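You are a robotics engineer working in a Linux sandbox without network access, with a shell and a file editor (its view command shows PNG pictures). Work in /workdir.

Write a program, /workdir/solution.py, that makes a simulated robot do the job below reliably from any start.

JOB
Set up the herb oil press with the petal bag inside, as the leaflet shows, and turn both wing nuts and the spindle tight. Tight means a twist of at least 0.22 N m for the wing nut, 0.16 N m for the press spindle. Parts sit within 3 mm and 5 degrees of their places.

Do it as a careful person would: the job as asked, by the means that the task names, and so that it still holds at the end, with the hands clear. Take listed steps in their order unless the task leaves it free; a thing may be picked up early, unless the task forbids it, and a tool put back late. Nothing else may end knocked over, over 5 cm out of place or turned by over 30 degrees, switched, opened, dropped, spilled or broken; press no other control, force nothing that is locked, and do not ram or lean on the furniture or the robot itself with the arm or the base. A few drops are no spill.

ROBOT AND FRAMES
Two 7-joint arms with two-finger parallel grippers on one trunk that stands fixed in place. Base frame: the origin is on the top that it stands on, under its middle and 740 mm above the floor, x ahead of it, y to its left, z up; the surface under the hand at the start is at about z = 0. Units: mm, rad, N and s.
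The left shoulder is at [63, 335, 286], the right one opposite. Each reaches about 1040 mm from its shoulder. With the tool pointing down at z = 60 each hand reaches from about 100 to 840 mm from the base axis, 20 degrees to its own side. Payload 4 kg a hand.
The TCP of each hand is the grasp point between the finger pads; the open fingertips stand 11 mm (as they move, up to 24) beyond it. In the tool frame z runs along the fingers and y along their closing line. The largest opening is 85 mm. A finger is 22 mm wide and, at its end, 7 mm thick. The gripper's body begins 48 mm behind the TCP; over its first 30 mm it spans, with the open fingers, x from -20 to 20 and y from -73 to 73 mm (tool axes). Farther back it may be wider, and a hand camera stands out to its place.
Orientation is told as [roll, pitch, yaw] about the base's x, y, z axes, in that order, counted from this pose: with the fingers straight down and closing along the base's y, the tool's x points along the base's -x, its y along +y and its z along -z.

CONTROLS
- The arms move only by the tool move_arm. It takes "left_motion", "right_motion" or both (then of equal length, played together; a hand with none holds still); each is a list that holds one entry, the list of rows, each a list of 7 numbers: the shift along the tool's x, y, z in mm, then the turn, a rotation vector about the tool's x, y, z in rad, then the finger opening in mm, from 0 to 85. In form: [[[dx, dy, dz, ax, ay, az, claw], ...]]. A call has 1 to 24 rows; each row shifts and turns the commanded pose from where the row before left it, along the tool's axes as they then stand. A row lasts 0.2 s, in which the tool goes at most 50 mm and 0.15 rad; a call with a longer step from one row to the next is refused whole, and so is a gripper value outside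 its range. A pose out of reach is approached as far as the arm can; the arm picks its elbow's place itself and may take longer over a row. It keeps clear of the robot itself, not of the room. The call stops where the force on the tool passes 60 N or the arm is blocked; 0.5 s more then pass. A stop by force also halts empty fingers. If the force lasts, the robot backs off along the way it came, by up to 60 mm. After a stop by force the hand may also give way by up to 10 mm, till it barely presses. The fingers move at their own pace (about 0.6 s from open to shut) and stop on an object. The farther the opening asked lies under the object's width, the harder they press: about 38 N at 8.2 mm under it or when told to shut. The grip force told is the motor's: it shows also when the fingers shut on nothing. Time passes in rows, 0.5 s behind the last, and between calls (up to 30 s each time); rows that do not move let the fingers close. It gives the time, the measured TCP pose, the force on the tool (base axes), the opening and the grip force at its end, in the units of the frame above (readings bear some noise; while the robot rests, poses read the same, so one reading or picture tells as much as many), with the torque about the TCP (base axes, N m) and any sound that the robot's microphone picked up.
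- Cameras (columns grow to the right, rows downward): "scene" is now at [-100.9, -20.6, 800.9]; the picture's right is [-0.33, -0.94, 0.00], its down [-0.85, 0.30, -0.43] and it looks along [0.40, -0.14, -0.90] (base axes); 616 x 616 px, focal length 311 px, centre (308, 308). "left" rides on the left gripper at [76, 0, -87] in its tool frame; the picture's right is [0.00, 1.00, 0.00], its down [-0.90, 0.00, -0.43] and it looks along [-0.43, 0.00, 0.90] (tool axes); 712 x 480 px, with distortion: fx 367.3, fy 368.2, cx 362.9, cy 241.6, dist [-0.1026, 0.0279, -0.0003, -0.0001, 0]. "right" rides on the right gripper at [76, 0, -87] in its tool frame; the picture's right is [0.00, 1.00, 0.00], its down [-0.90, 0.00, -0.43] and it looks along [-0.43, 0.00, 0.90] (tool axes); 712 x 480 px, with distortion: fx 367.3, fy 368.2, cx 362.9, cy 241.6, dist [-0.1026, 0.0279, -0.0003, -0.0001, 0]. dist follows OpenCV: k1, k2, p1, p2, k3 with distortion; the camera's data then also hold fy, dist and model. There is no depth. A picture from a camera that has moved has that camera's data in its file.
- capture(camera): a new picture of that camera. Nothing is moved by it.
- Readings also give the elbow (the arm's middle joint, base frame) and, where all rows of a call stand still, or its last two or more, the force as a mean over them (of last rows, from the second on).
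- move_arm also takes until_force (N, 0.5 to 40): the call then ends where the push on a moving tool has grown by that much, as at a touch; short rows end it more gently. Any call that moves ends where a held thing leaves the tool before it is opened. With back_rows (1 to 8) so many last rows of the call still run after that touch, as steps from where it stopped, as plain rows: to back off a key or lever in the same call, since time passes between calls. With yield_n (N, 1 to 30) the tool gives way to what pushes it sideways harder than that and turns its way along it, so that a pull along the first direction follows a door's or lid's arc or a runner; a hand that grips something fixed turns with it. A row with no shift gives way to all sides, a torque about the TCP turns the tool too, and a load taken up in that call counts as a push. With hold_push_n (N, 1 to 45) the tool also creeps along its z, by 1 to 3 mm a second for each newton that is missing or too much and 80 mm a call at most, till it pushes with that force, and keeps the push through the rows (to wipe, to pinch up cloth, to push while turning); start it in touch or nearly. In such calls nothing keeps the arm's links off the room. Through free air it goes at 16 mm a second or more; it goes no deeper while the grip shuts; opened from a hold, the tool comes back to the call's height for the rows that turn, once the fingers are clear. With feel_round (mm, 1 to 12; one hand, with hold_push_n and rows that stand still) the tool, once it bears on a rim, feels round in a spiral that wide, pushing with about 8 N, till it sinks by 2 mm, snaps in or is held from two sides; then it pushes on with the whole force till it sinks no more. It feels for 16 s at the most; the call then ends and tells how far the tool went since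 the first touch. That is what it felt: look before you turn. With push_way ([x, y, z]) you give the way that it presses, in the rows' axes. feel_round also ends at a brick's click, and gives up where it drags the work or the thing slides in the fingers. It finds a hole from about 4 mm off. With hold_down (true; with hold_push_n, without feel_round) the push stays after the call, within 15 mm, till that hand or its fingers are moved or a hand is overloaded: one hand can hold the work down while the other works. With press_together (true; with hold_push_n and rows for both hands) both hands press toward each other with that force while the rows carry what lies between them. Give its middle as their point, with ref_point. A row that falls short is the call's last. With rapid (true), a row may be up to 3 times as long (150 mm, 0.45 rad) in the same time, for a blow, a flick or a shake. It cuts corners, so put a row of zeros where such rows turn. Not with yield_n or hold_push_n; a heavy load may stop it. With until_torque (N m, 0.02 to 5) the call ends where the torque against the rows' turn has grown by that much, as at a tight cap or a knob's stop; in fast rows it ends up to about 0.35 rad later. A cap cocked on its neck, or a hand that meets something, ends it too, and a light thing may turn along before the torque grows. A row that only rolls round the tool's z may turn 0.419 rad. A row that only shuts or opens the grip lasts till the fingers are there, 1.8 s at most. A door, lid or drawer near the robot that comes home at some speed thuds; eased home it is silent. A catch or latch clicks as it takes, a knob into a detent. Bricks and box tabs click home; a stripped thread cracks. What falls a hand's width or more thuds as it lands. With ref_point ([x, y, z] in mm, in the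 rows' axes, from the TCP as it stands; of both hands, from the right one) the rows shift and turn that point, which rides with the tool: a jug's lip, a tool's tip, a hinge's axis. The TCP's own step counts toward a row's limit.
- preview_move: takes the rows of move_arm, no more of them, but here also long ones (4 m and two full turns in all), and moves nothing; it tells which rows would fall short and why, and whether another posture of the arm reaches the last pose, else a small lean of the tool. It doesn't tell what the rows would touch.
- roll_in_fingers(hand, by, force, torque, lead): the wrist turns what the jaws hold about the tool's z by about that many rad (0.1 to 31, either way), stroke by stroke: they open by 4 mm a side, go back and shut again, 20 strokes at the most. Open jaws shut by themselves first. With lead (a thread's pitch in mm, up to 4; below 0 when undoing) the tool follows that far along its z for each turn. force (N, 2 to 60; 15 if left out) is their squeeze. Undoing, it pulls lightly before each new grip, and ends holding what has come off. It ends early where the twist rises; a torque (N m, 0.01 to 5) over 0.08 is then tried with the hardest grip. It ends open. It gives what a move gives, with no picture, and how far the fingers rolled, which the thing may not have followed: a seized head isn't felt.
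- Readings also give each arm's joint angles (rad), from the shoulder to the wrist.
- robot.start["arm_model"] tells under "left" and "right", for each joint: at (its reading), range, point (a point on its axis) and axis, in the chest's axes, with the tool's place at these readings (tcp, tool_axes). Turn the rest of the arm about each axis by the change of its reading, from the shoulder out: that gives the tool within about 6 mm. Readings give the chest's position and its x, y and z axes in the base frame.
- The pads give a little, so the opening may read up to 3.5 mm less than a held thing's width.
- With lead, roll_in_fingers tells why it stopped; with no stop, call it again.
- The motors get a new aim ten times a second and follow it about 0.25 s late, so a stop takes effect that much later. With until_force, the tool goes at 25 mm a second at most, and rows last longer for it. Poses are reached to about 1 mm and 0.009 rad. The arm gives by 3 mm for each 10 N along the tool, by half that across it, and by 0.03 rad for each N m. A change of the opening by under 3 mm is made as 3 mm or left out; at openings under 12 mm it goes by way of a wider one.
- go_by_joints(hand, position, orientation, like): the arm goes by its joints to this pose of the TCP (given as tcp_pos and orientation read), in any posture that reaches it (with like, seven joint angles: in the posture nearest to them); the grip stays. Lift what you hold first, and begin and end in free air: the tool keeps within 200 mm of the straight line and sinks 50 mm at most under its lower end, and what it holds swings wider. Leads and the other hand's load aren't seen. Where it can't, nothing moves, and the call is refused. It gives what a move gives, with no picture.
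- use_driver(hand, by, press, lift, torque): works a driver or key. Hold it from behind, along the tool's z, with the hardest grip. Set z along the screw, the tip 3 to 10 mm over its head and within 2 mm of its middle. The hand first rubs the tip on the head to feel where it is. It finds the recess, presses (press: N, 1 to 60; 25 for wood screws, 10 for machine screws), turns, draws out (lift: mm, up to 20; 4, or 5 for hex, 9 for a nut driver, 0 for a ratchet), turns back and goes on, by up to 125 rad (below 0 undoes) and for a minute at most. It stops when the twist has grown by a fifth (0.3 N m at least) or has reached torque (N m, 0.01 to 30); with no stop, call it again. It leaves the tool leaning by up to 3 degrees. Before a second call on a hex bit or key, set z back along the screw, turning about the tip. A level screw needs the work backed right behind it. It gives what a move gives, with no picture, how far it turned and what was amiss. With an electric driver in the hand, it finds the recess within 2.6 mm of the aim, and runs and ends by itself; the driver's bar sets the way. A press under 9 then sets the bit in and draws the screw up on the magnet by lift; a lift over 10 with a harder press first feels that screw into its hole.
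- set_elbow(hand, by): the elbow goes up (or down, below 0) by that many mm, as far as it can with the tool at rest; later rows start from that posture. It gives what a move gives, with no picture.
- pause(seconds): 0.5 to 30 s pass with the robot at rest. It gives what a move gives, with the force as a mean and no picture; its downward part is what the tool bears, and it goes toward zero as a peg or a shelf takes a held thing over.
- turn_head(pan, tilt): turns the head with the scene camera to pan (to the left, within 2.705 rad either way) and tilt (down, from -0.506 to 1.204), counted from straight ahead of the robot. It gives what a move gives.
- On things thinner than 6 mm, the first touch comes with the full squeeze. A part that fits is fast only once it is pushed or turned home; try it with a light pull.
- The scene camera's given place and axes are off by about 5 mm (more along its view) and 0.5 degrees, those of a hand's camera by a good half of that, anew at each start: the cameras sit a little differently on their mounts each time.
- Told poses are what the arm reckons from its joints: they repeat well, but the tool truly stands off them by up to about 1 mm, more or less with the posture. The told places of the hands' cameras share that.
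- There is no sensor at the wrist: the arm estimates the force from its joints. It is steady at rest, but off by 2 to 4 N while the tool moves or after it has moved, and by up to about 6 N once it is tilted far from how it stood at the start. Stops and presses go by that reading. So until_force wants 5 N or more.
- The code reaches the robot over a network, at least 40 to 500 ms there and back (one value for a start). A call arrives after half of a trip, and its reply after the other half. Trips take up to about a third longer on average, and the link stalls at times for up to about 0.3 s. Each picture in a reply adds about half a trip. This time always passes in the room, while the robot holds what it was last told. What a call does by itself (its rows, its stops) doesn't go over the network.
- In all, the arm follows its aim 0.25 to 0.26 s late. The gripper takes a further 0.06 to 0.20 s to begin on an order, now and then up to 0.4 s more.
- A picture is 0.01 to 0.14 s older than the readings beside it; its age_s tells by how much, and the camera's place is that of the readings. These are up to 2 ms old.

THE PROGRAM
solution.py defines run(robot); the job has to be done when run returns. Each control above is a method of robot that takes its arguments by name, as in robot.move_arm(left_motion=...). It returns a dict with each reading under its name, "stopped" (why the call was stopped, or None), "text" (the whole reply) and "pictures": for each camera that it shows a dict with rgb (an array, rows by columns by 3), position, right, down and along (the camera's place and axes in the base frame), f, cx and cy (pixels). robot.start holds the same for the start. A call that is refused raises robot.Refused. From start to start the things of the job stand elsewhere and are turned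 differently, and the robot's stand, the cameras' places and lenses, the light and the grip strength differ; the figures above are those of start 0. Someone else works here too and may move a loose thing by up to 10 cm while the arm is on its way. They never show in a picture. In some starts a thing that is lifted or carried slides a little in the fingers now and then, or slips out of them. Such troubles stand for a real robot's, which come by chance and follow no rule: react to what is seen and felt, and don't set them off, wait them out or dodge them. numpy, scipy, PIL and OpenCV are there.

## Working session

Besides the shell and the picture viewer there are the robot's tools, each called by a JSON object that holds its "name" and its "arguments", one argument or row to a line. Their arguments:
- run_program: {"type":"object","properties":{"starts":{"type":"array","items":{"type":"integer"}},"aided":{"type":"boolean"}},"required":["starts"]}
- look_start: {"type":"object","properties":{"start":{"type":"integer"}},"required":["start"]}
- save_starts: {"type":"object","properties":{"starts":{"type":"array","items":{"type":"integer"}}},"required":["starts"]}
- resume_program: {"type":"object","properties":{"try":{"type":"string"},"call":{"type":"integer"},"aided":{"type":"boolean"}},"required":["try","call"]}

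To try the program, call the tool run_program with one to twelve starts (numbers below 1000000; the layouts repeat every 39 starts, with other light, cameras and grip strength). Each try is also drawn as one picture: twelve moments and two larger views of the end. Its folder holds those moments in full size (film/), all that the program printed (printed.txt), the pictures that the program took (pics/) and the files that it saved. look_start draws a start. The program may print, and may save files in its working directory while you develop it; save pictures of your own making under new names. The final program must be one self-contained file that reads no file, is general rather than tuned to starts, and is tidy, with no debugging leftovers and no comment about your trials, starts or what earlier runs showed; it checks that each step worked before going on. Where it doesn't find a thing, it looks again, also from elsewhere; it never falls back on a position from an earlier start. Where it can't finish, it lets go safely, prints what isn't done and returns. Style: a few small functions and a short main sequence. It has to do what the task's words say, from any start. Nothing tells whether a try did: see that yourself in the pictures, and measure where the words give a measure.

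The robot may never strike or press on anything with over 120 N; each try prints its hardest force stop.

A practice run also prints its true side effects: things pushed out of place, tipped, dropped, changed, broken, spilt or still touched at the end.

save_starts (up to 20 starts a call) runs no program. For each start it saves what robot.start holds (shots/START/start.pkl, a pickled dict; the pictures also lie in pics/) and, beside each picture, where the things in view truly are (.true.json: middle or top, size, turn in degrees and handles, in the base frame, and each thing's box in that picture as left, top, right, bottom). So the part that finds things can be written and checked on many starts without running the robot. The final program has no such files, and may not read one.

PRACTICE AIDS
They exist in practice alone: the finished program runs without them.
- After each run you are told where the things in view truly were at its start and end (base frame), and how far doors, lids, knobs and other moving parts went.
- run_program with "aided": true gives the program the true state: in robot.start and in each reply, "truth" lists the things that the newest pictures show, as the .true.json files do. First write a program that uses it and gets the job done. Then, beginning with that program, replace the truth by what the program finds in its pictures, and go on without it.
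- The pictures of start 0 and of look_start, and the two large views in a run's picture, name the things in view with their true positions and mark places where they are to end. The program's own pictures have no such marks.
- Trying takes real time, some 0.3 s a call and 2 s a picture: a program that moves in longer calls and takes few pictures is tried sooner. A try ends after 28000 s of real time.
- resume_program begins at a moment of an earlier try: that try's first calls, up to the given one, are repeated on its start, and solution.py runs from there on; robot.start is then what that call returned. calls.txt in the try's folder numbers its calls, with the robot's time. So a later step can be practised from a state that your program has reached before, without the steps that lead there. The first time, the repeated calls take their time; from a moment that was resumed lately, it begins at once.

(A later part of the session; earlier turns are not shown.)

```bash
cd /workdir && cat src/04_plan.py
```

```text
# ---------------------------------------------------------------- the room, and ways through it

@dataclass
class Room:
    """What is known of the table: its things, its walls, which parts are in the press, and which grasps were tried."""
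    things: list
    back: float
    right: float
    left: float
    arms: list = field(default_factory=list)
    fitted: list = field(default_factory=list)
    tried: Counter = field(default_factory=Counter)

    @property
    def base(self):
        return self.all("base")[0]

    def all(self, *kinds):
        return [thing for thing in self.things if thing.kind in kinds]

    def loose(self, *kinds):
        return [thing for thing in self.all(*kinds) if thing not in self.fitted]

    def obstacles(self, *without):
        return [thing for thing in self.things if thing.kind != "board" and thing not in without]

    def relocate(self, thing, frame):
        """Gives a thing another pose; the base takes the fitted parts along."""
        for part in self.fitted if thing is self.base else ():
            part.pose = frame @ inverse(thing.pose) @ part.pose
        thing.pose = frame

    def ground(self, points, margin=0.0):
        """The height of the table or board under points, with the boards grown by a margin."""
        height = np.zeros(np.shape(points)[:-1])
        for board in self.all("board"):
            local = (points - board.pose[:3, 3]) @ board.pose[:3, :3]
            height[(np.abs(local[..., :2]) < board.corners.max(0)[:2] + margin).all(-1)] = BOARD_TOP
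        return height

    def to_walls(self, points):
        return np.minimum(self.back - points[..., 0], np.minimum(points[..., 1] - self.right, self.left - points[..., 1]))

    def gaps(self, arm, tools, spheres, without=None):
        """For each tool pose, the gap of the spheres and the forearm to the things, and to the ground."""
        elbow, wrist = arm.links(arm.joints(tools))
        forearm = np.stack([wrist + share * (elbow - wrist) for share in (0.15, 0.35, 0.6, 1)], -2)
        points = np.concatenate([moved(tools, spheres[:, :3]), forearm], -2)
        radii = np.r_[spheres[:, 3], 48, 48, 48, 72]
        things = self.obstacles(without) + [other.idle for other in self.arms if other is not arm]
        gap = (np.minimum(distance(things, points, 100.0), self.to_walls(points)) - radii).min(-1)
        return np.minimum(gap, 25), (points[..., 2] - radii - self.ground(points, 3)).min(-1)

    def way(self, arm, goal):
        """Poses from the arm's tool to a goal: directly, or by the lowest detour upward that is clear."""
        spheres, carried = hand_spheres(arm.opening), arm.load and arm.load.thing
        if carried:
            spheres = np.r_[spheres, np.pad(moved(inverse(arm.load.grasp), carried.skin()), ((0, 0), (0, 1)))]
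        ends = np.array([arm.tool, goal])
        at_ends = np.min(self.gaps(arm, ends, spheres, carried), 0) - 1.5
        lowest = max(int(ends[:, 2, 3].min()) - 1, 140 * (apart(*ends) > 150))
        narrow_ways = []
        for height in range(lowest, 600, 30):
            start, end = (raised(tool, max(0, height - tool[2, 3])) for tool in ends)
            if (arm.beyond_limits(np.array([start, end])) > np.maximum(arm.beyond_limits(ends), 0) + 0.04)[:, 1:5].any():
                continue
            first = arm.joints(start)
            first[5] += 2 * np.pi * np.round((arm.present_joints()[5] - first[5]) / (2 * np.pi))
            up = [*line(ends[0], start), start] if height > ends[0, 2, 3] else []
            down = [end, *line(end, goal)] if height > goal[2, 3] else []
            tools = up + arm.swing(first, arm.joints(end)) + down
            fine = np.array([step for a, b in zip([arm.tool] + tools, tools) for step in line(a, b, 9, 0.05)])
            from_ends = np.linalg.norm(fine[:, None, :3, 3] - ends[:, :3, 3], axis=-1)
            gaps = np.minimum(*self.gaps(arm, fine, spheres, carried))
            narrow = gaps[gaps < np.minimum(20, (at_ends + 0.15 * from_ends).min(1))]
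            if not narrow.size:
                return tools
            if narrow.min() >= min(0, 2 * at_ends[0]):
                narrow_ways.append((np.exp(-narrow / 4).sum() + height / 1000, tools))
        if not narrow_ways:
            raise Trouble(f"the {arm.name} arm has no clear way")
        return min(narrow_ways, key=lambda way: way[0])[1]

    def travel(self, arm, goal):
        """Follows the way to a goal.  The elbow wanders as the hand turns, so near a wall it is set right every few rows."""
        tools = self.way(arm, goal)
        while tools:
            slack = self.to_walls(arm.links(arm.joints(np.array(tools)))[0]).min() - 125
            arm.raise_elbow(np.clip(slack / 2, 35, 70))
            count = int(max(slack / 12, 6))
            count += 2 * (len(tools) <= count + 2)
            arm.follow(tools[:count])
            tools = tools[count:]

    def clear_above(self, arm):
        """A pose well above the things that an arm can go to from where it is."""
        above = raised(arm.tool, max(1, 330 - arm.tool[2, 3]))
        return above if arm.reaches(above) or not arm.reaches(arm.tool) else arm.home

    def go(self, arm, goal):
        """Takes an arm to a pose, once the other one is home.  A free arm that is twisted is first set straight."""
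        for other in self.arms:
            if not other.load and abs(other.read("joint angles")[2]) > 0.9:
                self.travel(other, self.clear_above(other))
                other.take_posture(other.home)
            if other is not arm and apart(other.tool, other.home) > 30:
                self.travel(other, other.home)
        self.travel(arm, goal)


APPROACH, HOVER = 45, 30


def nearest_arm(room, point):
    return min(room.arms, key=lambda arm: np.linalg.norm(point - arm.shoulder))


def crowding(gap):
    """The cost of a narrow gap."""
    return np.where(gap < 1.5, np.inf, 8 * np.clip(1 - gap / 10, 0, 1) ** 2)


BULK = np.array([sphere for sphere in hand_spheres(40) if sphere[3] > 15])


def effort(room, arm, tools, joints, without):
    """The cost of turning the arm from these joints to tool poses; infinite where it does not reach or its bulk has no room."""
    reached = arm.joints(tools)
    costs = np.abs(reached - joints) @ (1, 0.3, 0.3, 0.3, 0.3, 0.4) + 3 * lean(tools) ** 2
    costs += np.maximum(-arm.side * tools[:, 1, 3] - 60, 0) / 40
    outward = arm.side * (arm.links(reached)[0] - arm.shoulder)[:, 1]
    costs += np.maximum(outward - max(room.to_walls(arm.shoulder) - 200, 0), 0) / 20
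    costs[~arm.reaches(tools) | ~arm.reaches(backed(tools, APPROACH)) | (tools[:, 2, 2] > -0.3)] = np.inf
    near = np.isfinite(costs)
    if near.any():
        costs[near] += crowding(np.min(room.gaps(arm, np.array([tools[near], backed(tools[near], APPROACH)]), BULK, without), (0, 1)) / 2) / 2
    return costs


def backed(tools, by):
    return tools @ pose(-by * Z)


def viewpoint(room, arm, thing, earlier):
    """A tool pose whose camera sees a thing from near by, and from another side than the earlier views."""
    tilts = [np.zeros(3), *np.pad(polygon(0.35, 6), ((0, 0), (0, 1)))]
    tools = np.array([pose(thing.middle, tilt) @ pose(turn=yaw * Z) @ DOWN @ pose(-(CAMERA + far * SIGHT))
                      for tilt, yaw, far in product(tilts, np.arange(16) * np.pi / 8, (150, 190, 240, 300))])
    eyes = moved(tools, [CAMERA])[:, 0]
    costs = 0.6 * effort(room, arm, tools, arm.present_joints(), None)
    costs += np.abs(np.linalg.norm(eyes - thing.middle, axis=1) - 110 - 1.8 * thing.radius) / 50
    for view in earlier:
        costs += 8 * np.clip(1 - np.arccos(np.clip(unit(eyes - thing.middle) @ unit(view.eye - thing.middle), -1, 1)) / 0.8, 0, 1)
    order = [i for i in np.argsort(costs)[:200] if np.isfinite(costs[i])]
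    gaps = np.minimum(*room.gaps(arm, tools[order], hand_spheres(WIDE_OPEN))) if order else []
    points = moved(thing.pose, thing.skin()[::5])
    rated = [(costs[i] + 6 * np.any([other.hides(points, eyes[i]) for other in room.obstacles(thing)], 0).mean(), i)
             for i in [i for i, gap in zip(order, gaps) if gap > 20][:40]]
    if not rated:
        raise Trouble(f"the {arm.name} hand cannot get a look at the {thing.kind}")
    return tools[min(rated)[1]]


# ---------------------------------------------------------------- grasps

@dataclass
class Hold:
    """Where the pads may take a part: how wide it is there, and between which heights on the axis of the hold's frame."""
    width: float
    low: float
    high: float
    steepest: float           # the largest angle of the tool to the axis with which the part is fitted; below 0: none
    bearings: tuple = ()      # the closing line's angles about the axis; any angle if there are none
    skew: float = 0.0         # how far the closing line may stray from them
    squeeze: float = 10.0     # how far under the width the fingers are told to go
    aside: float = 0.0        # how far from the axis the pads meet, along the closing line
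    frame: np.ndarray = field(default_factory=pose)


ALONG, ACROSS = (0, np.pi), (np.pi / 2, -np.pi / 2)


def endwise(length, radius, squeeze=10):
    """Holds of a lying part by its two ends; they only serve to shift it."""
    return [Hold(length, -radius, radius, -1, ACROSS, squeeze=squeeze, frame=pose(length / 2 * Z, turn * X)) for turn in ACROSS]


HOLDS = {
    "dish": [Hold(4.5, 9, 26, 0.3, aside=42.8)],
    "cylinder": [Hold(58, 30, 64, 0.55)],
    "bag": [Hold(45, 21, 33, 0.3, squeeze=5), *endwise(35, 15, 5)],
    "piston": [Hold(20, 24, 46, 0.55)],
    "sleeve": [Hold(18, 15, 50, 0.55), *endwise(50, 7)],
    "crossbar": [*(Hold(30, 1, 14, 0.3, ACROSS, frame=pose(along * X)) for along in (0, -30, 30)),
                 *(Hold(32, 1, 14, -1, ACROSS, squeeze=12, frame=pose(7 * Z, cant * X) @ pose(-7 * Z)) for cant in (-0.25, 0.25)),
                 *(replace(hold, low=4) for hold in endwise(14, 15))],
    "nut": [Hold(18, 2, 12, 0.55, ACROSS), Hold(41.5, 9, 20.6, -1, ALONG, skew=0.4), *endwise(18, 4)],
    "spindle": [Hold(45, 64, 82, 0), Hold(12, 30, 54, -1)],
}
REVERSIBLE = ("cylinder", "bag", "sleeve", "crossbar")


@dataclass
class Load:
    """A planned or present grasp.  The thing is picked up at `origin`; `grasp` is the tool's pose in its frame."""
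    arm: Arm
    thing: Thing
    hold: Hold
    origin: np.ndarray
    grasp: np.ndarray
    opening: float


def turned_over(thing):
    return thing.pose @ pose(thing.corners[:, 2].max() * Z, np.pi * X)


def level_bearing(frame):
    """The angle about a leaning frame's z axis of the direction across it that is level."""
    return np.arctan2(frame[2, 0], -frame[2, 1]) if lean(frame) > 0.1 else 0.0


def bearings_for(frame, hold):
    """The closing line's angles about a hold's axis, and by how much each strays from the hold's own."""
    level = level_bearing(frame)
    if not hold.bearings:
        lying = np.add.outer(ALONG, (0, -0.3, 0.3)).ravel()
        return [(level + angle, 0) for angle in (lying if lean(frame) > 0.9 else np.arange(16) * np.pi / 8)]
    to_level = np.clip(np.arctan(np.tan(level - hold.bearings[0])), -hold.skew, hold.skew) * (lean(frame) > 0.9)
    return [(angle + stray, stray) for angle in hold.bearings for stray in {0, to_level / 2, to_level}]


def hovering(room, thing, frame):
    """By how much a resting thing seems to be above the ground; its height in the pictures is off by about that."""
    skin = moved(frame, thing.skin())
    return np.clip((skin[:, 2] - room.ground(skin, -1)).min(), -2.5, 2.5)


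def grasps(room, thing, origin, hold, steepest):
    """Tool poses at a hold, none deeper than the ground allows, and a cost for each that grows as the pads cover less."""
    frame, tip, length = origin @ hold.frame, fingertip(hold.width), hold.high - hold.low
    pitches = [pitch for pitch in np.radians(np.arange(-180, 180, 7.5)) if abs(pitch) < steepest]
    local = np.array([pose((0, hold.aside, height), pitch * Y) @ DOWN @ pose((depth - tip) * Z) for pitch in pitches
                      for height in np.arange(hold.low - 8 * abs(np.sin(pitch)) - 1, hold.high + 3, 3)
                      for depth in (0, 5, 10)[:1 + 2 * int(abs(pitch) > 0.2)]])
    bearings, strays = np.transpose(bearings_for(frame, hold))
    tools = frame @ np.array([pose(turn=(bearing - np.pi / 2) * Z) for bearing in bearings])[:, None] @ local
    tips = moved(tools, grid((-11, 11), np.outer((-1, 1), hold.width / 2 + np.array([0, 5, 10.5])).ravel(), [tip]))
    sunk = np.maximum(room.ground(tips, 3) + hovering(room, thing, origin) + 0.3 - tips[..., 2], 0).max(-1)
    tools[..., :3, 3] -= tools[..., :3, 2] * (sunk / np.maximum(-tools[..., 2, 2], 0.2))[..., None]
    contacts = moved(inverse(tools) @ frame, np.linspace(hold.low, hold.high, 12)[:, None] * Z) - tip * Z

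    def covered(inset):
        """The length of the hold that each pad covers; at an askew hold one side lies deeper than the other."""
        offsets = np.maximum(hold.width / 2 * np.abs(np.sin(strays)) + inset * (hold.skew > 0), 0)[:, None, None, None] * local[:, None, 0, :3]
        return [length * ((np.abs(side[..., 0]) < 10.5) & (np.abs(side[..., 2] + 17) < 16.5)).mean(-1)
                for side in (contacts + offsets, contacts - offsets)]

    costs = (4 * (1 - np.minimum(np.mean(covered(1), 0), 28) / min(length, 28)) + np.abs(contacts[..., 0].mean(-1)) / 20
             + np.maximum(-contacts[..., 2].max(-1) - 3, 0) / 5 + np.abs(strays)[:, None] + 0.3 * (sunk > 0) + 3 * np.abs(tools[..., 2, 1]))
    good = (np.min(covered(-1.5), 0) > 2.5) & (np.max(covered(-1.5), 0) >= 6)
    return tools[good], costs[good]


def attitude_for(thing, frame, purpose):
    """How a thing from a frame is put down: on its foot, unless it does not stand and is only shifted."""
    if purpose != "shift" or frame[2, 2] > 0.6:
        return np.eye(3)
    tilt = {"spindle": 1.25, "crossbar": 0.9}.get(thing.kind, np.pi / 2)      # so tilted, the crossbar tips over flat
    tilt = max(tilt, np.arccos(max(frame[2, 2], -1)) - 0.95)
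    return (pose(turn=-tilt * X) @ pose(turn=-level_bearing(frame) * Z))[:3, :3]


def reachable_grasps(room, arm, thing, hold, origin, purpose):
    """Grasps that serve a purpose ("fit", "stand" or "shift") as (cost, load), the best first."""
    steepest = {"fit": hold.steepest + 0.01, "stand": 1.2 * hold.frame[2, 2], "shift": np.pi}[purpose]
    if steepest < 0.005:
        return []
    tools, costs = grasps(room, thing, origin, hold, steepest)
    up = origin[:3, :3] @ attitude_for(thing, origin, purpose)[2]
    steep = np.arccos(np.clip(-tools[:, :3, 2] @ up, -1, 1))
    costs = costs + effort(room, arm, tools, arm.present_joints(), thing) + steep + 2 * steep ** 2 + 3 * np.abs(tools[:, :3, 1] @ up)
    costs += np.abs(hold.frame[0, 3]) / 20 + 2 * (1 - hold.frame[2, 2]) + 2 * room.tried[arm, hold.width, purpose]
    usable = np.isfinite(costs) & arm.reaches(raised(tools, APPROACH))
    return [(costs[i], Load(arm, thing, hold, origin, inverse(origin) @ tools[i], 0)) for i in np.argsort(costs) if usable[i]][:1200]


def clearance_costs(room, loads, gap):
    """The cost of bringing the fingers, opened by a gap more than is needed, to grasps of one kind."""
    arm, thing, spheres = loads[0].arm, loads[0].thing, hand_spheres(min(WIDE_OPEN, loads[0].hold.width + gap))
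    tools = np.array([load.origin @ load.grasp for load in loads])
    sweep = np.array([backed(tools, by) for by in (0, 8, 18, 30, APPROACH)])
    clear, above = room.gaps(arm, sweep, spheres, thing)
    own = (thing.distance(moved(sweep, spheres[:, :3]), 50.0) - spheres[:, 3]).min((0, 2))
    grounded = above.min(0) < hovering(room, thing, loads[0].origin) - 0.3
    return crowding(clear.min(0)) + crowding(2.5 * own) + crowding(above[-1]) + np.where(grounded, np.inf, (16 - gap) / 8)


def pick_options(room, thing, purpose):
    """The clear grasps of a thing as (cost, load), the best first, and only a few for each way that the tool points."""
    either_end = thing.kind in REVERSIBLE and lean(thing.pose) > 0.6 and purpose != "shift"
    frames = [thing.pose, turned_over(thing)] if either_end else [thing.pose]
    options = []
    for arm, hold, frame in product(room.arms, HOLDS[thing.kind], frames):
        waiting, clear = reachable_grasps(room, arm, thing, hold, frame, purpose), []
        for first in range(0, len(waiting), 100):
            batch = waiting[first:first + 100]
            if len(clear) > 60 or batch[0][0] > 5 + min([cost for cost, _ in options + clear], default=np.inf):
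                break
            extras = np.array([clearance_costs(room, [load for _, load in batch], gap) for gap in (16, 8)])
            clear += [(cost + extra.min(), replace(load, opening=min(WIDE_OPEN, hold.width + (16, 8)[extra.argmin()])))
                      for (cost, load), extra in zip(batch, extras.T) if np.isfinite(extra.min())]
        options += clear
    return sorted(options, key=lambda option: option[0])


def best_place(room, load, places, costs, rise):
    """Of poses for a held thing, the one that the arm lowers it to best from `rise` above, as (cost, pose)."""
    arm, tools = load.arm, places @ load.grasp
    costs = costs + effort(room, arm, tools, arm.joints(load.origin @ load.grasp), load.thing)
    if load.thing.kind == "spindle" and load.hold.steepest == 0:      # the wrist has to roll on to start the thread
        costs = costs + 4 * np.maximum(arm.joints(tools)[:, 5] - 0.8, 0)
    free = np.isfinite(costs) & arm.reaches(raised(tools, rise))
    order = [i for i in np.argsort(costs) if free[i]][:30]
    if not order:
        return np.inf, None
    down = np.array([raised(tools[order], by) for by in np.linspace(0, rise, 5)])
    away = np.array([backed(tools[order], by) for by in (0, 15, APPROACH)])
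    clear, above = np.min([np.min(room.gaps(arm, sweep, hand_spheres(load.hold.width + gap), load.thing), 1)
                           for sweep, gap in ((down, 0), (away, 10))], 0)
    total = costs[order] + crowding(clear) + np.where(above > -2, 0, np.inf)
    return total.min(), places[order[total.argmin()]]


def best_plan(room, thing, purpose, places, costs, rise):
    """The cheapest way to take a thing to one of some poses, as (cost, load, pose)."""
    best, tried = (np.inf, None, None), Counter()
    for cost, load in pick_options(room, thing, purpose):
        sort = load.arm.name, load.hold.width, round(load.grasp[2, 2], 2), round(load.grasp[2, 0], 1), round(load.grasp[2, 3] / 2)
        tried[sort] += 1
        if cost > best[0] or len(tried) > 60:
            break
        if tried[sort] <= 2:
            more, place = best_place(room, load, places, costs, rise)
            best = min(best, (cost + more, load, place), key=lambda plan: plan[0])
    return best


def spins(frame, count=24):
    return np.array([frame @ pose(turn=angle * Z) for angle in np.arange(count) * 2 * np.pi / count])


def handiness(room, thing, places):
    """The cost of taking a thing from these poses with the tool halfway between its axis and the vertical."""
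    down = -unit(places[:, :3, 2] + Z)
    tools, costs = np.tile(pose(), (len(places), 1, 1)), []
    for arm, way in product(room.arms, (1, -1)):
        side = way * unit(np.cross(down, places[:, :3, 2] + 1e-3 * X))
        tools[:, :3] = np.stack([np.cross(side, down), side, down, moved(places, [thing.centre])[:, 0] - 10 * down], -1)
        costs.append(effort(room, arm, tools, arm.joints(arm.home), thing))
    return np.min(costs, 0)


def free_places(room, thing, attitude):
    """Poses of a thing in an attitude, at any heading, on level ground with room about it; and their costs."""
    spots = grid(np.arange(150, room.back - 150, 30), np.arange(room.right + 160, room.left - 160, 30), [0])
    spots[:, 2] = room.ground(spots, thing.radius + 8)
    space = distance(room.obstacles(thing), spots + 8 * Z, 150.0) - thing.radius
    costs = (np.linalg.norm(spots - thing.middle, axis=1) + np.linalg.norm(spots - room.base.middle, axis=1)) / 400
    costs += 3 * np.clip(1 - space / 70, 0, 1) + handiness(room, thing, np.array([pose(spot) for spot in spots]))
    costs[(space < 20) | (spots[:, 2] != room.ground(spots, -thing.radius - 8))] = np.inf
    resting, chosen = pose(turn=attitude) @ pose(-thing.centre), []
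    for i in np.argsort(costs):
        if len(chosen) < 10 and all(np.linalg.norm(spots[i] - spots[j]) > 50 for j in chosen):
            chosen.append(i)
    places = np.vstack([spins(pose(spots[i] - moved(resting, thing.corners)[:, 2].min() * Z)) @ resting for i in chosen])
    return places, np.repeat(costs[chosen], 24) + handiness(room, thing, places)
```

```bash
cd /workdir && cat src/02_arm.py; cat dev/hooks.py; cat env.sh lg.sh
```

```text
# ---------------------------------------------------------------- the arms

UPPER_ARM, FOREARM, HAND_LENGTH = 420.8, 314.3, 309.5
DOWN = pose(turn=np.pi * Y)
JOINT_LIMITS = np.array([(-2.2, 2.2), (-1.2, 1.6), (0.35, 2.47), (-1.5, 1.5), (0.3, 1.92), (-2.85, 2.85)])
WIDE_OPEN = 85
CAMERA, SIGHT = np.array([76, 0, -87]), np.array([-0.43, 0, 0.9])


def line(a, b, step=45.0, turn_step=0.14):
    """Poses along the straight way from a to b, without a."""
    turn = rotation(inverse(a) @ b)
    count = int(max(1, np.ceil(apart(a, b) / step), np.ceil(np.linalg.norm(turn) / turn_step)))
    return [pose(a[:3, 3] + share * (b[:3, 3] - a[:3, 3]), a[:3, :3] @ pose(turn=share * turn)[:3, :3])
            for share in np.arange(1, count + 1) / count]


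class Arm:
    """One arm.  It is planned for as a six-joint arm whose elbow stays up."""

    def __init__(self, robot, name):
        self.robot, self.name = robot, name
        self.shoulder = np.add(robot.start["chest position"], robot.start["arm_model"][name]["point"][1])
        self.side = np.sign(self.shoulder[1])
        self.home = pose((*self.shoulder[:2] + 400 * X[:2], 450), np.pi * Z) @ DOWN
        self.idle = Thing("idle arm", pose(self.shoulder * (1, 1, 0)))
        self.reading, self.opening, self.mount, self.load = robot.start, WIDE_OPEN, pose(), None

    def read(self, what):
        return np.array(self.reading[f"{self.name}_{what}"], float)

    @property
    def tool(self):
        return pose(self.read("tcp_pos"), Rotation.from_euler("xyz", self.read("orientation")).as_matrix()) @ DOWN

    def joints(self, tools):
        """Swing, shoulder, elbow and three wrist angles for tool poses."""
        wrist = tools[..., :3, 3] - HAND_LENGTH * tools[..., :3, 2] - self.shoulder
        swing = np.arctan2(wrist[..., 1], wrist[..., 0])
        elbow = np.arccos(np.clip(((wrist ** 2).sum(-1) - UPPER_ARM ** 2 - FOREARM ** 2)
                                  / (2 * UPPER_ARM * FOREARM), -1, 1))
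        shoulder = (np.arctan2(np.hypot(wrist[..., 0], wrist[..., 1]), wrist[..., 2])
                    - np.arctan2(FOREARM * np.sin(elbow), UPPER_ARM + FOREARM * np.cos(elbow)))
        forearm = Rotation.from_euler("ZY", np.c_[swing.ravel(), (shoulder + elbow).ravel()]).inv().as_matrix()
        rest = forearm.reshape(swing.shape + (3, 3)) @ tools[..., :3, :3] * (-1, -1, 1)
        return np.stack([swing, shoulder, elbow, np.arctan2(rest[..., 1, 2], rest[..., 0, 2]),
                         np.arccos(np.clip(rest[..., 2, 2], -1, 1)), np.arctan2(rest[..., 2, 1], -rest[..., 2, 0])], -1)

    def present_joints(self):
        """The joints of the present pose, with the roll on the side of its range where the wrist truly is."""
        joints = self.joints(self.tool)
        joints[5] += 2 * np.pi * np.round((self.side * self.read("joint angles")[6] - joints[5]) / (2 * np.pi))
        return joints

    def reaches(self, tools):
        return (self.beyond_limits(tools) < 0).all(-1)

    def beyond_limits(self, tools):
        joints = self.joints(tools)
        return np.maximum(JOINT_LIMITS[:, 0] - joints, joints - JOINT_LIMITS[:, 1])

    def links(self, joints):
        """The elbow's and the wrist's place."""
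        def along(angle):
            return np.stack([np.sin(angle) * np.cos(joints[..., 0]), np.sin(angle) * np.sin(joints[..., 0]),
                             np.cos(angle)], -1)
        elbow = self.shoulder + UPPER_ARM * along(joints[..., 1])
        return elbow, elbow + FOREARM * along(joints[..., 1] + joints[..., 2])

    def tool_at(self, joints):
        turn = (Rotation.from_euler("ZY", (joints[0], joints[1] + joints[2]))
                * Rotation.from_euler("ZYZ", joints[3:] + (0, 0, np.pi))).as_matrix()
        return pose(self.links(joints)[1] + HAND_LENGTH * turn[:, 2], turn)

    def swing(self, start, end):
        """Poses along the way on which all joints turn evenly, in steps that fit a row."""
        fine = np.array([self.tool_at(start + share * (end - start)) for share in np.linspace(0, 1, 21)])
        steps = inverse(fine[:-1]) @ fine[1:]
        rows = np.maximum(np.linalg.norm(steps[:, :3, 3], axis=1) / 45, np.linalg.norm(rotation(steps), axis=1) / 0.135)
        rows = np.r_[0, np.cumsum(rows + 1e-9)]
        shares = np.interp(np.linspace(0, rows[-1], int(rows[-1]) + 2)[1:], rows, np.linspace(0, 1, 21))
        return [self.tool_at(start + share * (end - start)) for share in shares]

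    def rows(self, tools):
        tools = np.array([self.tool, *tools])
        steps = inverse(tools[:-1]) @ tools[1:]
        return np.c_[steps[:, :3, 3], rotation(steps), np.full(len(steps), self.opening)].tolist()

    def call(self, control, **arguments):
        try:
            self.reading = getattr(self.robot, control)(**arguments)
        except self.robot.Refused as refusal:
            raise Trouble(f"{control} was refused: {refusal}") from None
        return self.reading["stopped"]

    def move(self, tools, **how):
        """Takes the tool through these poses; gives the reason if that was cut short."""
        tools = [step for a, b in zip([self.tool, *tools], tools) for step in line(a, b, 49, 0.148)]
        for first in range(0, len(tools), 24):
            stopped = self.call("move_arm", **{f"{self.name}_motion": [self.rows(tools[first:first + 24])]}, **how)
            if stopped:
                return stopped
        return None

    def follow(self, tools):
        """Moves through free air."""
        stopped = self.move(tools)
        if stopped or apart(self.tool, tools[-1]) > 12:
            raise Trouble(f"the {self.name} arm did not get through: {stopped or 'it fell short'}")

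    def straight(self, goal, step=30.0):
        self.follow(line(self.tool, goal, step))

    def settle(self, goal, tip=(0, 0, 0)):
        """Brings a point of the tool as near to its place at a goal as the arm can; it moves in whole millimetres."""
        self.straight(goal, 15)
        for _ in range(2):
            off = (moved(goal, [tip]) - moved(self.tool, [tip]))[0]
            if np.abs(off * (1, 1, 0.7)).max() > 0.6:
                self.follow([pose(np.round(off)) @ self.tool])

    def grip(self, opening):
        self.opening = float(np.clip(opening, 0, WIDE_OPEN))
        self.move([self.tool])
        return float(self.read("opening"))

    def roll(self, angle, then=None, **how):
        """Rolls the tool about its z; the fingers may then be given another opening."""
        count = int(np.ceil(abs(angle) / 0.41))
        rows = [[0, 0, 0, 0, 0, angle / count, self.opening]] * count
        if then is not None:
            self.opening = then
            rows.append([0, 0, 0, 0, 0, 0, then])
        return self.call("move_arm", **{f"{self.name}_motion": [rows]}, **how)

    def look(self):
        picture = self.robot.capture(camera=self.name)["pictures"][self.name]
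        return View(picture, self.mount, hand_model(self.tool, self.read("opening")))

    def take_posture(self, tool):
        """Goes to a pose in the posture that the arm is planned for."""
        swing, shoulder, elbow, *wrist = self.joints(tool)
        like = [-self.side * swing, shoulder, 0, elbow, self.side * wrist[0], wrist[1], self.side * wrist[2]]
        self.call("go_by_joints", hand=self.name, position=tool[:3, 3].tolist(), like=[float(angle) for angle in like],
                  orientation=Rotation.from_matrix((tool @ DOWN)[:3, :3]).as_euler("xyz").tolist())

    def unfold(self):
        """Draws the hand up and in, and brings the arm home."""
        self.move(line(self.tool, raised(self.tool, 40)))
        self.move(line(self.tool, pose((400, np.clip(self.tool[1, 3], -450, 450), 390), self.tool[:3, :3])))
        self.take_posture(self.home)

    def raise_elbow(self, tolerance):
        """Brings the elbow back up if it has wandered to a side."""
        off = np.linalg.norm(self.links(self.joints(self.tool))[0] - self.read("elbow"))
        if off > tolerance:
            self.call("set_elbow", hand=self.name, by=min(float(off), 400))


import sys, time, traceback, pickle, builtins; sys.path.insert(0,'/workdir/dev')
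from harness import Log, print as say
from data import KIND
cv2.setNumThreads(1)
np.set_printoptions(precision=1,suppress=True,linewidth=200)
G=globals(); R=[None]; ROOM=[None]
def vs(thing,frame=None):
    tr=[t for t in R[0].truth or [] if KIND.get(t['name'])==thing.kind]; th=thing if frame is None else thing.at(frame)
    tilt=np.degrees(np.arccos(np.clip(th.pose[2,2],-1,1)))
    if not tr: return f'{th.middle} t{tilt:.0f}'
    t=min(tr,key=lambda t:np.linalg.norm(th.middle-t['centre']))
    return f"{th.middle.round()} err{th.middle-t['centre']} t{tilt:.0f}/{t['tilt']:.0f}"
def hook(name,after=None,before=None):
    f=G[name]
    def g(*a,**k):
        t=time.process_time(); b=before(*a,**k) if before else None
        r=f(*a,**k)
        try:
            m=after(r,b,*a,**k) if after else ''
            if m is not None: say(f'{name} #{R[0].n} {m} [{time.process_time()-t:.0f}s]')
        except Exception: say(traceback.format_exc())
        return r
    G[name]=g
def ready(room,b,*a):
    ROOM[0]=room
    return ' '.join(f'{t.kind[:3]}{t.middle.round().astype(int)}' for t in room.loose(*PARTS))+' mounts '+str([np.r_[a.mount[:3,3],np.degrees(rotation(a.mount))] for a in room.arms])
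hook('get_ready',ready)
hook('next_move',lambda m,b,*a: f"{m.load.thing.kind} {m.purpose} {m.cost:.0f} {m.load.arm.name} w{m.load.hold.width}/{m.load.opening} tilt {np.degrees(lean(m.load.origin@m.load.grasp)):.0f}>{np.degrees(lean(m.place@m.load.grasp)):.0f} to {m.place[:3,3].round()}")
hook('inspect',lambda v,b,room,arm,th: f'{th.kind} {vs(th)} moved {np.linalg.norm(b-th.middle):.1f} sup {support(th,v,room.obstacles(th)):.2f}',lambda room,arm,th: th.middle)
hook('pick',lambda r,b,room,load,v: f'op {load.arm.load.opening} {vs(load.thing,load.arm.tool@inverse(load.arm.load.grasp))}')
hook('check_grasp',lambda r,b,room,arm,v: f'{vs(arm.load.thing)} sup {support(arm.load.thing,[v],room.obstacles(arm.load.thing)):.2f}'+(f' SLID {(inverse(b)@arm.load.grasp)[:3,3]} {np.degrees(rotation(inverse(b)@arm.load.grasp))}' if b is not arm.load.grasp else ''),lambda room,arm,v: arm.load.grasp)
hook('sight_base',lambda r,b,room,v: f'{vs(room.base)} by {room.base.middle-b} sup {support(room.base,[v],room.obstacles(room.base)):.2f}',lambda room,v: room.base.middle)
hook('lower',lambda r,b,room,arm,place,mouth: f'calls {R[0].n-b} off {(arm.tool@inverse(arm.load.grasp))[:3,3]-place[:3,3]} F{arm.read("force")} {vs(arm.load.thing,arm.tool@inverse(arm.load.grasp))}',lambda *a: R[0].n)
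hook('confirm',lambda r,b,room,arm,th,step,h: f'{vs(th)} local {(inverse(place_for(room,step,h))@th.pose)[:3,3]}')
hook('turn_nut',lambda r,b,*a: f'calls {R[0].n-b}',lambda *a: R[0].n)
hook('put_aside',lambda r,b,*a: '')
hook('twist_rises',lambda r,b,arm: f'{r} calls {R[0].n-b} T {arm.read("torque")[2]:.2f}',lambda arm: R[0].n)
hook('turn_spindle',lambda r,b,arm,p: f'calls {R[0].n-b}',lambda *a: R[0].n)
hook('look_again',lambda r,b,room,*a: ' '.join(f'{t.kind[:3]}{t.middle.round().astype(int)}' for t in room.loose(*PARTS)))
hook('find_base',lambda r,b,room: vs(room.base))
def dump(room,step):
    pickle.dump(dict(n=R[0].n,step=STEPS.index(step),things=[(t.kind,t.pose,t in room.fitted) for t in room.things],walls=(room.back,room.right,room.left),mounts=[a.mount for a in room.arms],openings=[a.opening for a in room.arms],start={k:v for k,v in R[0].start.items() if k!='pictures'}),open(f'state_{R[0].n:04d}.pkl','wb'))
hook('advance',lambda *a: None,dump)
hook('carry_out',lambda r,b,room,step: f"==== {step.kind} done t={R[0].last['time_s']} real={time.time()-R[0].t0:.0f}")
_init=Trouble.__init__
def _told(self,*a):
    _init(self,*a); say(f'TROUBLE #{R[0].n}: {a[0]} @',' < '.join(f.name for f in traceback.extract_stack()[-2:-12:-1] if f.name not in ('g','run','<module>'))[:90])
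Trouble.__init__=_told
_run=run
def run(robot):
    R[0]=Log(robot)
    try: _run(R[0])
    except Exception: say(traceback.format_exc()); builtins.print('CRASH',traceback.format_exc()[-300:])
export PYTHONPATH=$PYTHONPATH:/workdir/dev OMP_NUM_THREADS=1
c(){ grep "^  #" /workdir/runs/$1/log.txt | awk -v a=$2 -v b=$3 '{n=substr($1,2)+0} n>=a&&n<=b' | cut -c3-${4:-210}; }
f () 
{ 
    c $1 $2 $3 330 | sed 's/ F\[[^]]*\] Tz[-0-9.]*//; s/ g[0-9.]* q/ q/; s/\[[0-9.]*|[0-9]*\]//; s/{.position[^}]*}//' | grep -v capture | cut -c1-170
}
g () 
{ 
    ./lg.sh $1 170 | awk -v a=$2 -v b=$3 '{n=$2; gsub(/[#:]/,"",n); n+=0} n>=a&&n<=b' | grep -v "sight_base\|find_base" | sed 's/ < bring < advance.*//; s/ < recover.*//; s/\[[0-9]*s\]$//; s/  */ /g' | cut -c1-140
}
#!/bin/bash
# lg.sh rundir-prefix : hook lines only
for d in runs/$1*; do echo "## $d"; grep -v '^  #' $d/log.txt | cut -c1-${2:-200}; done
```

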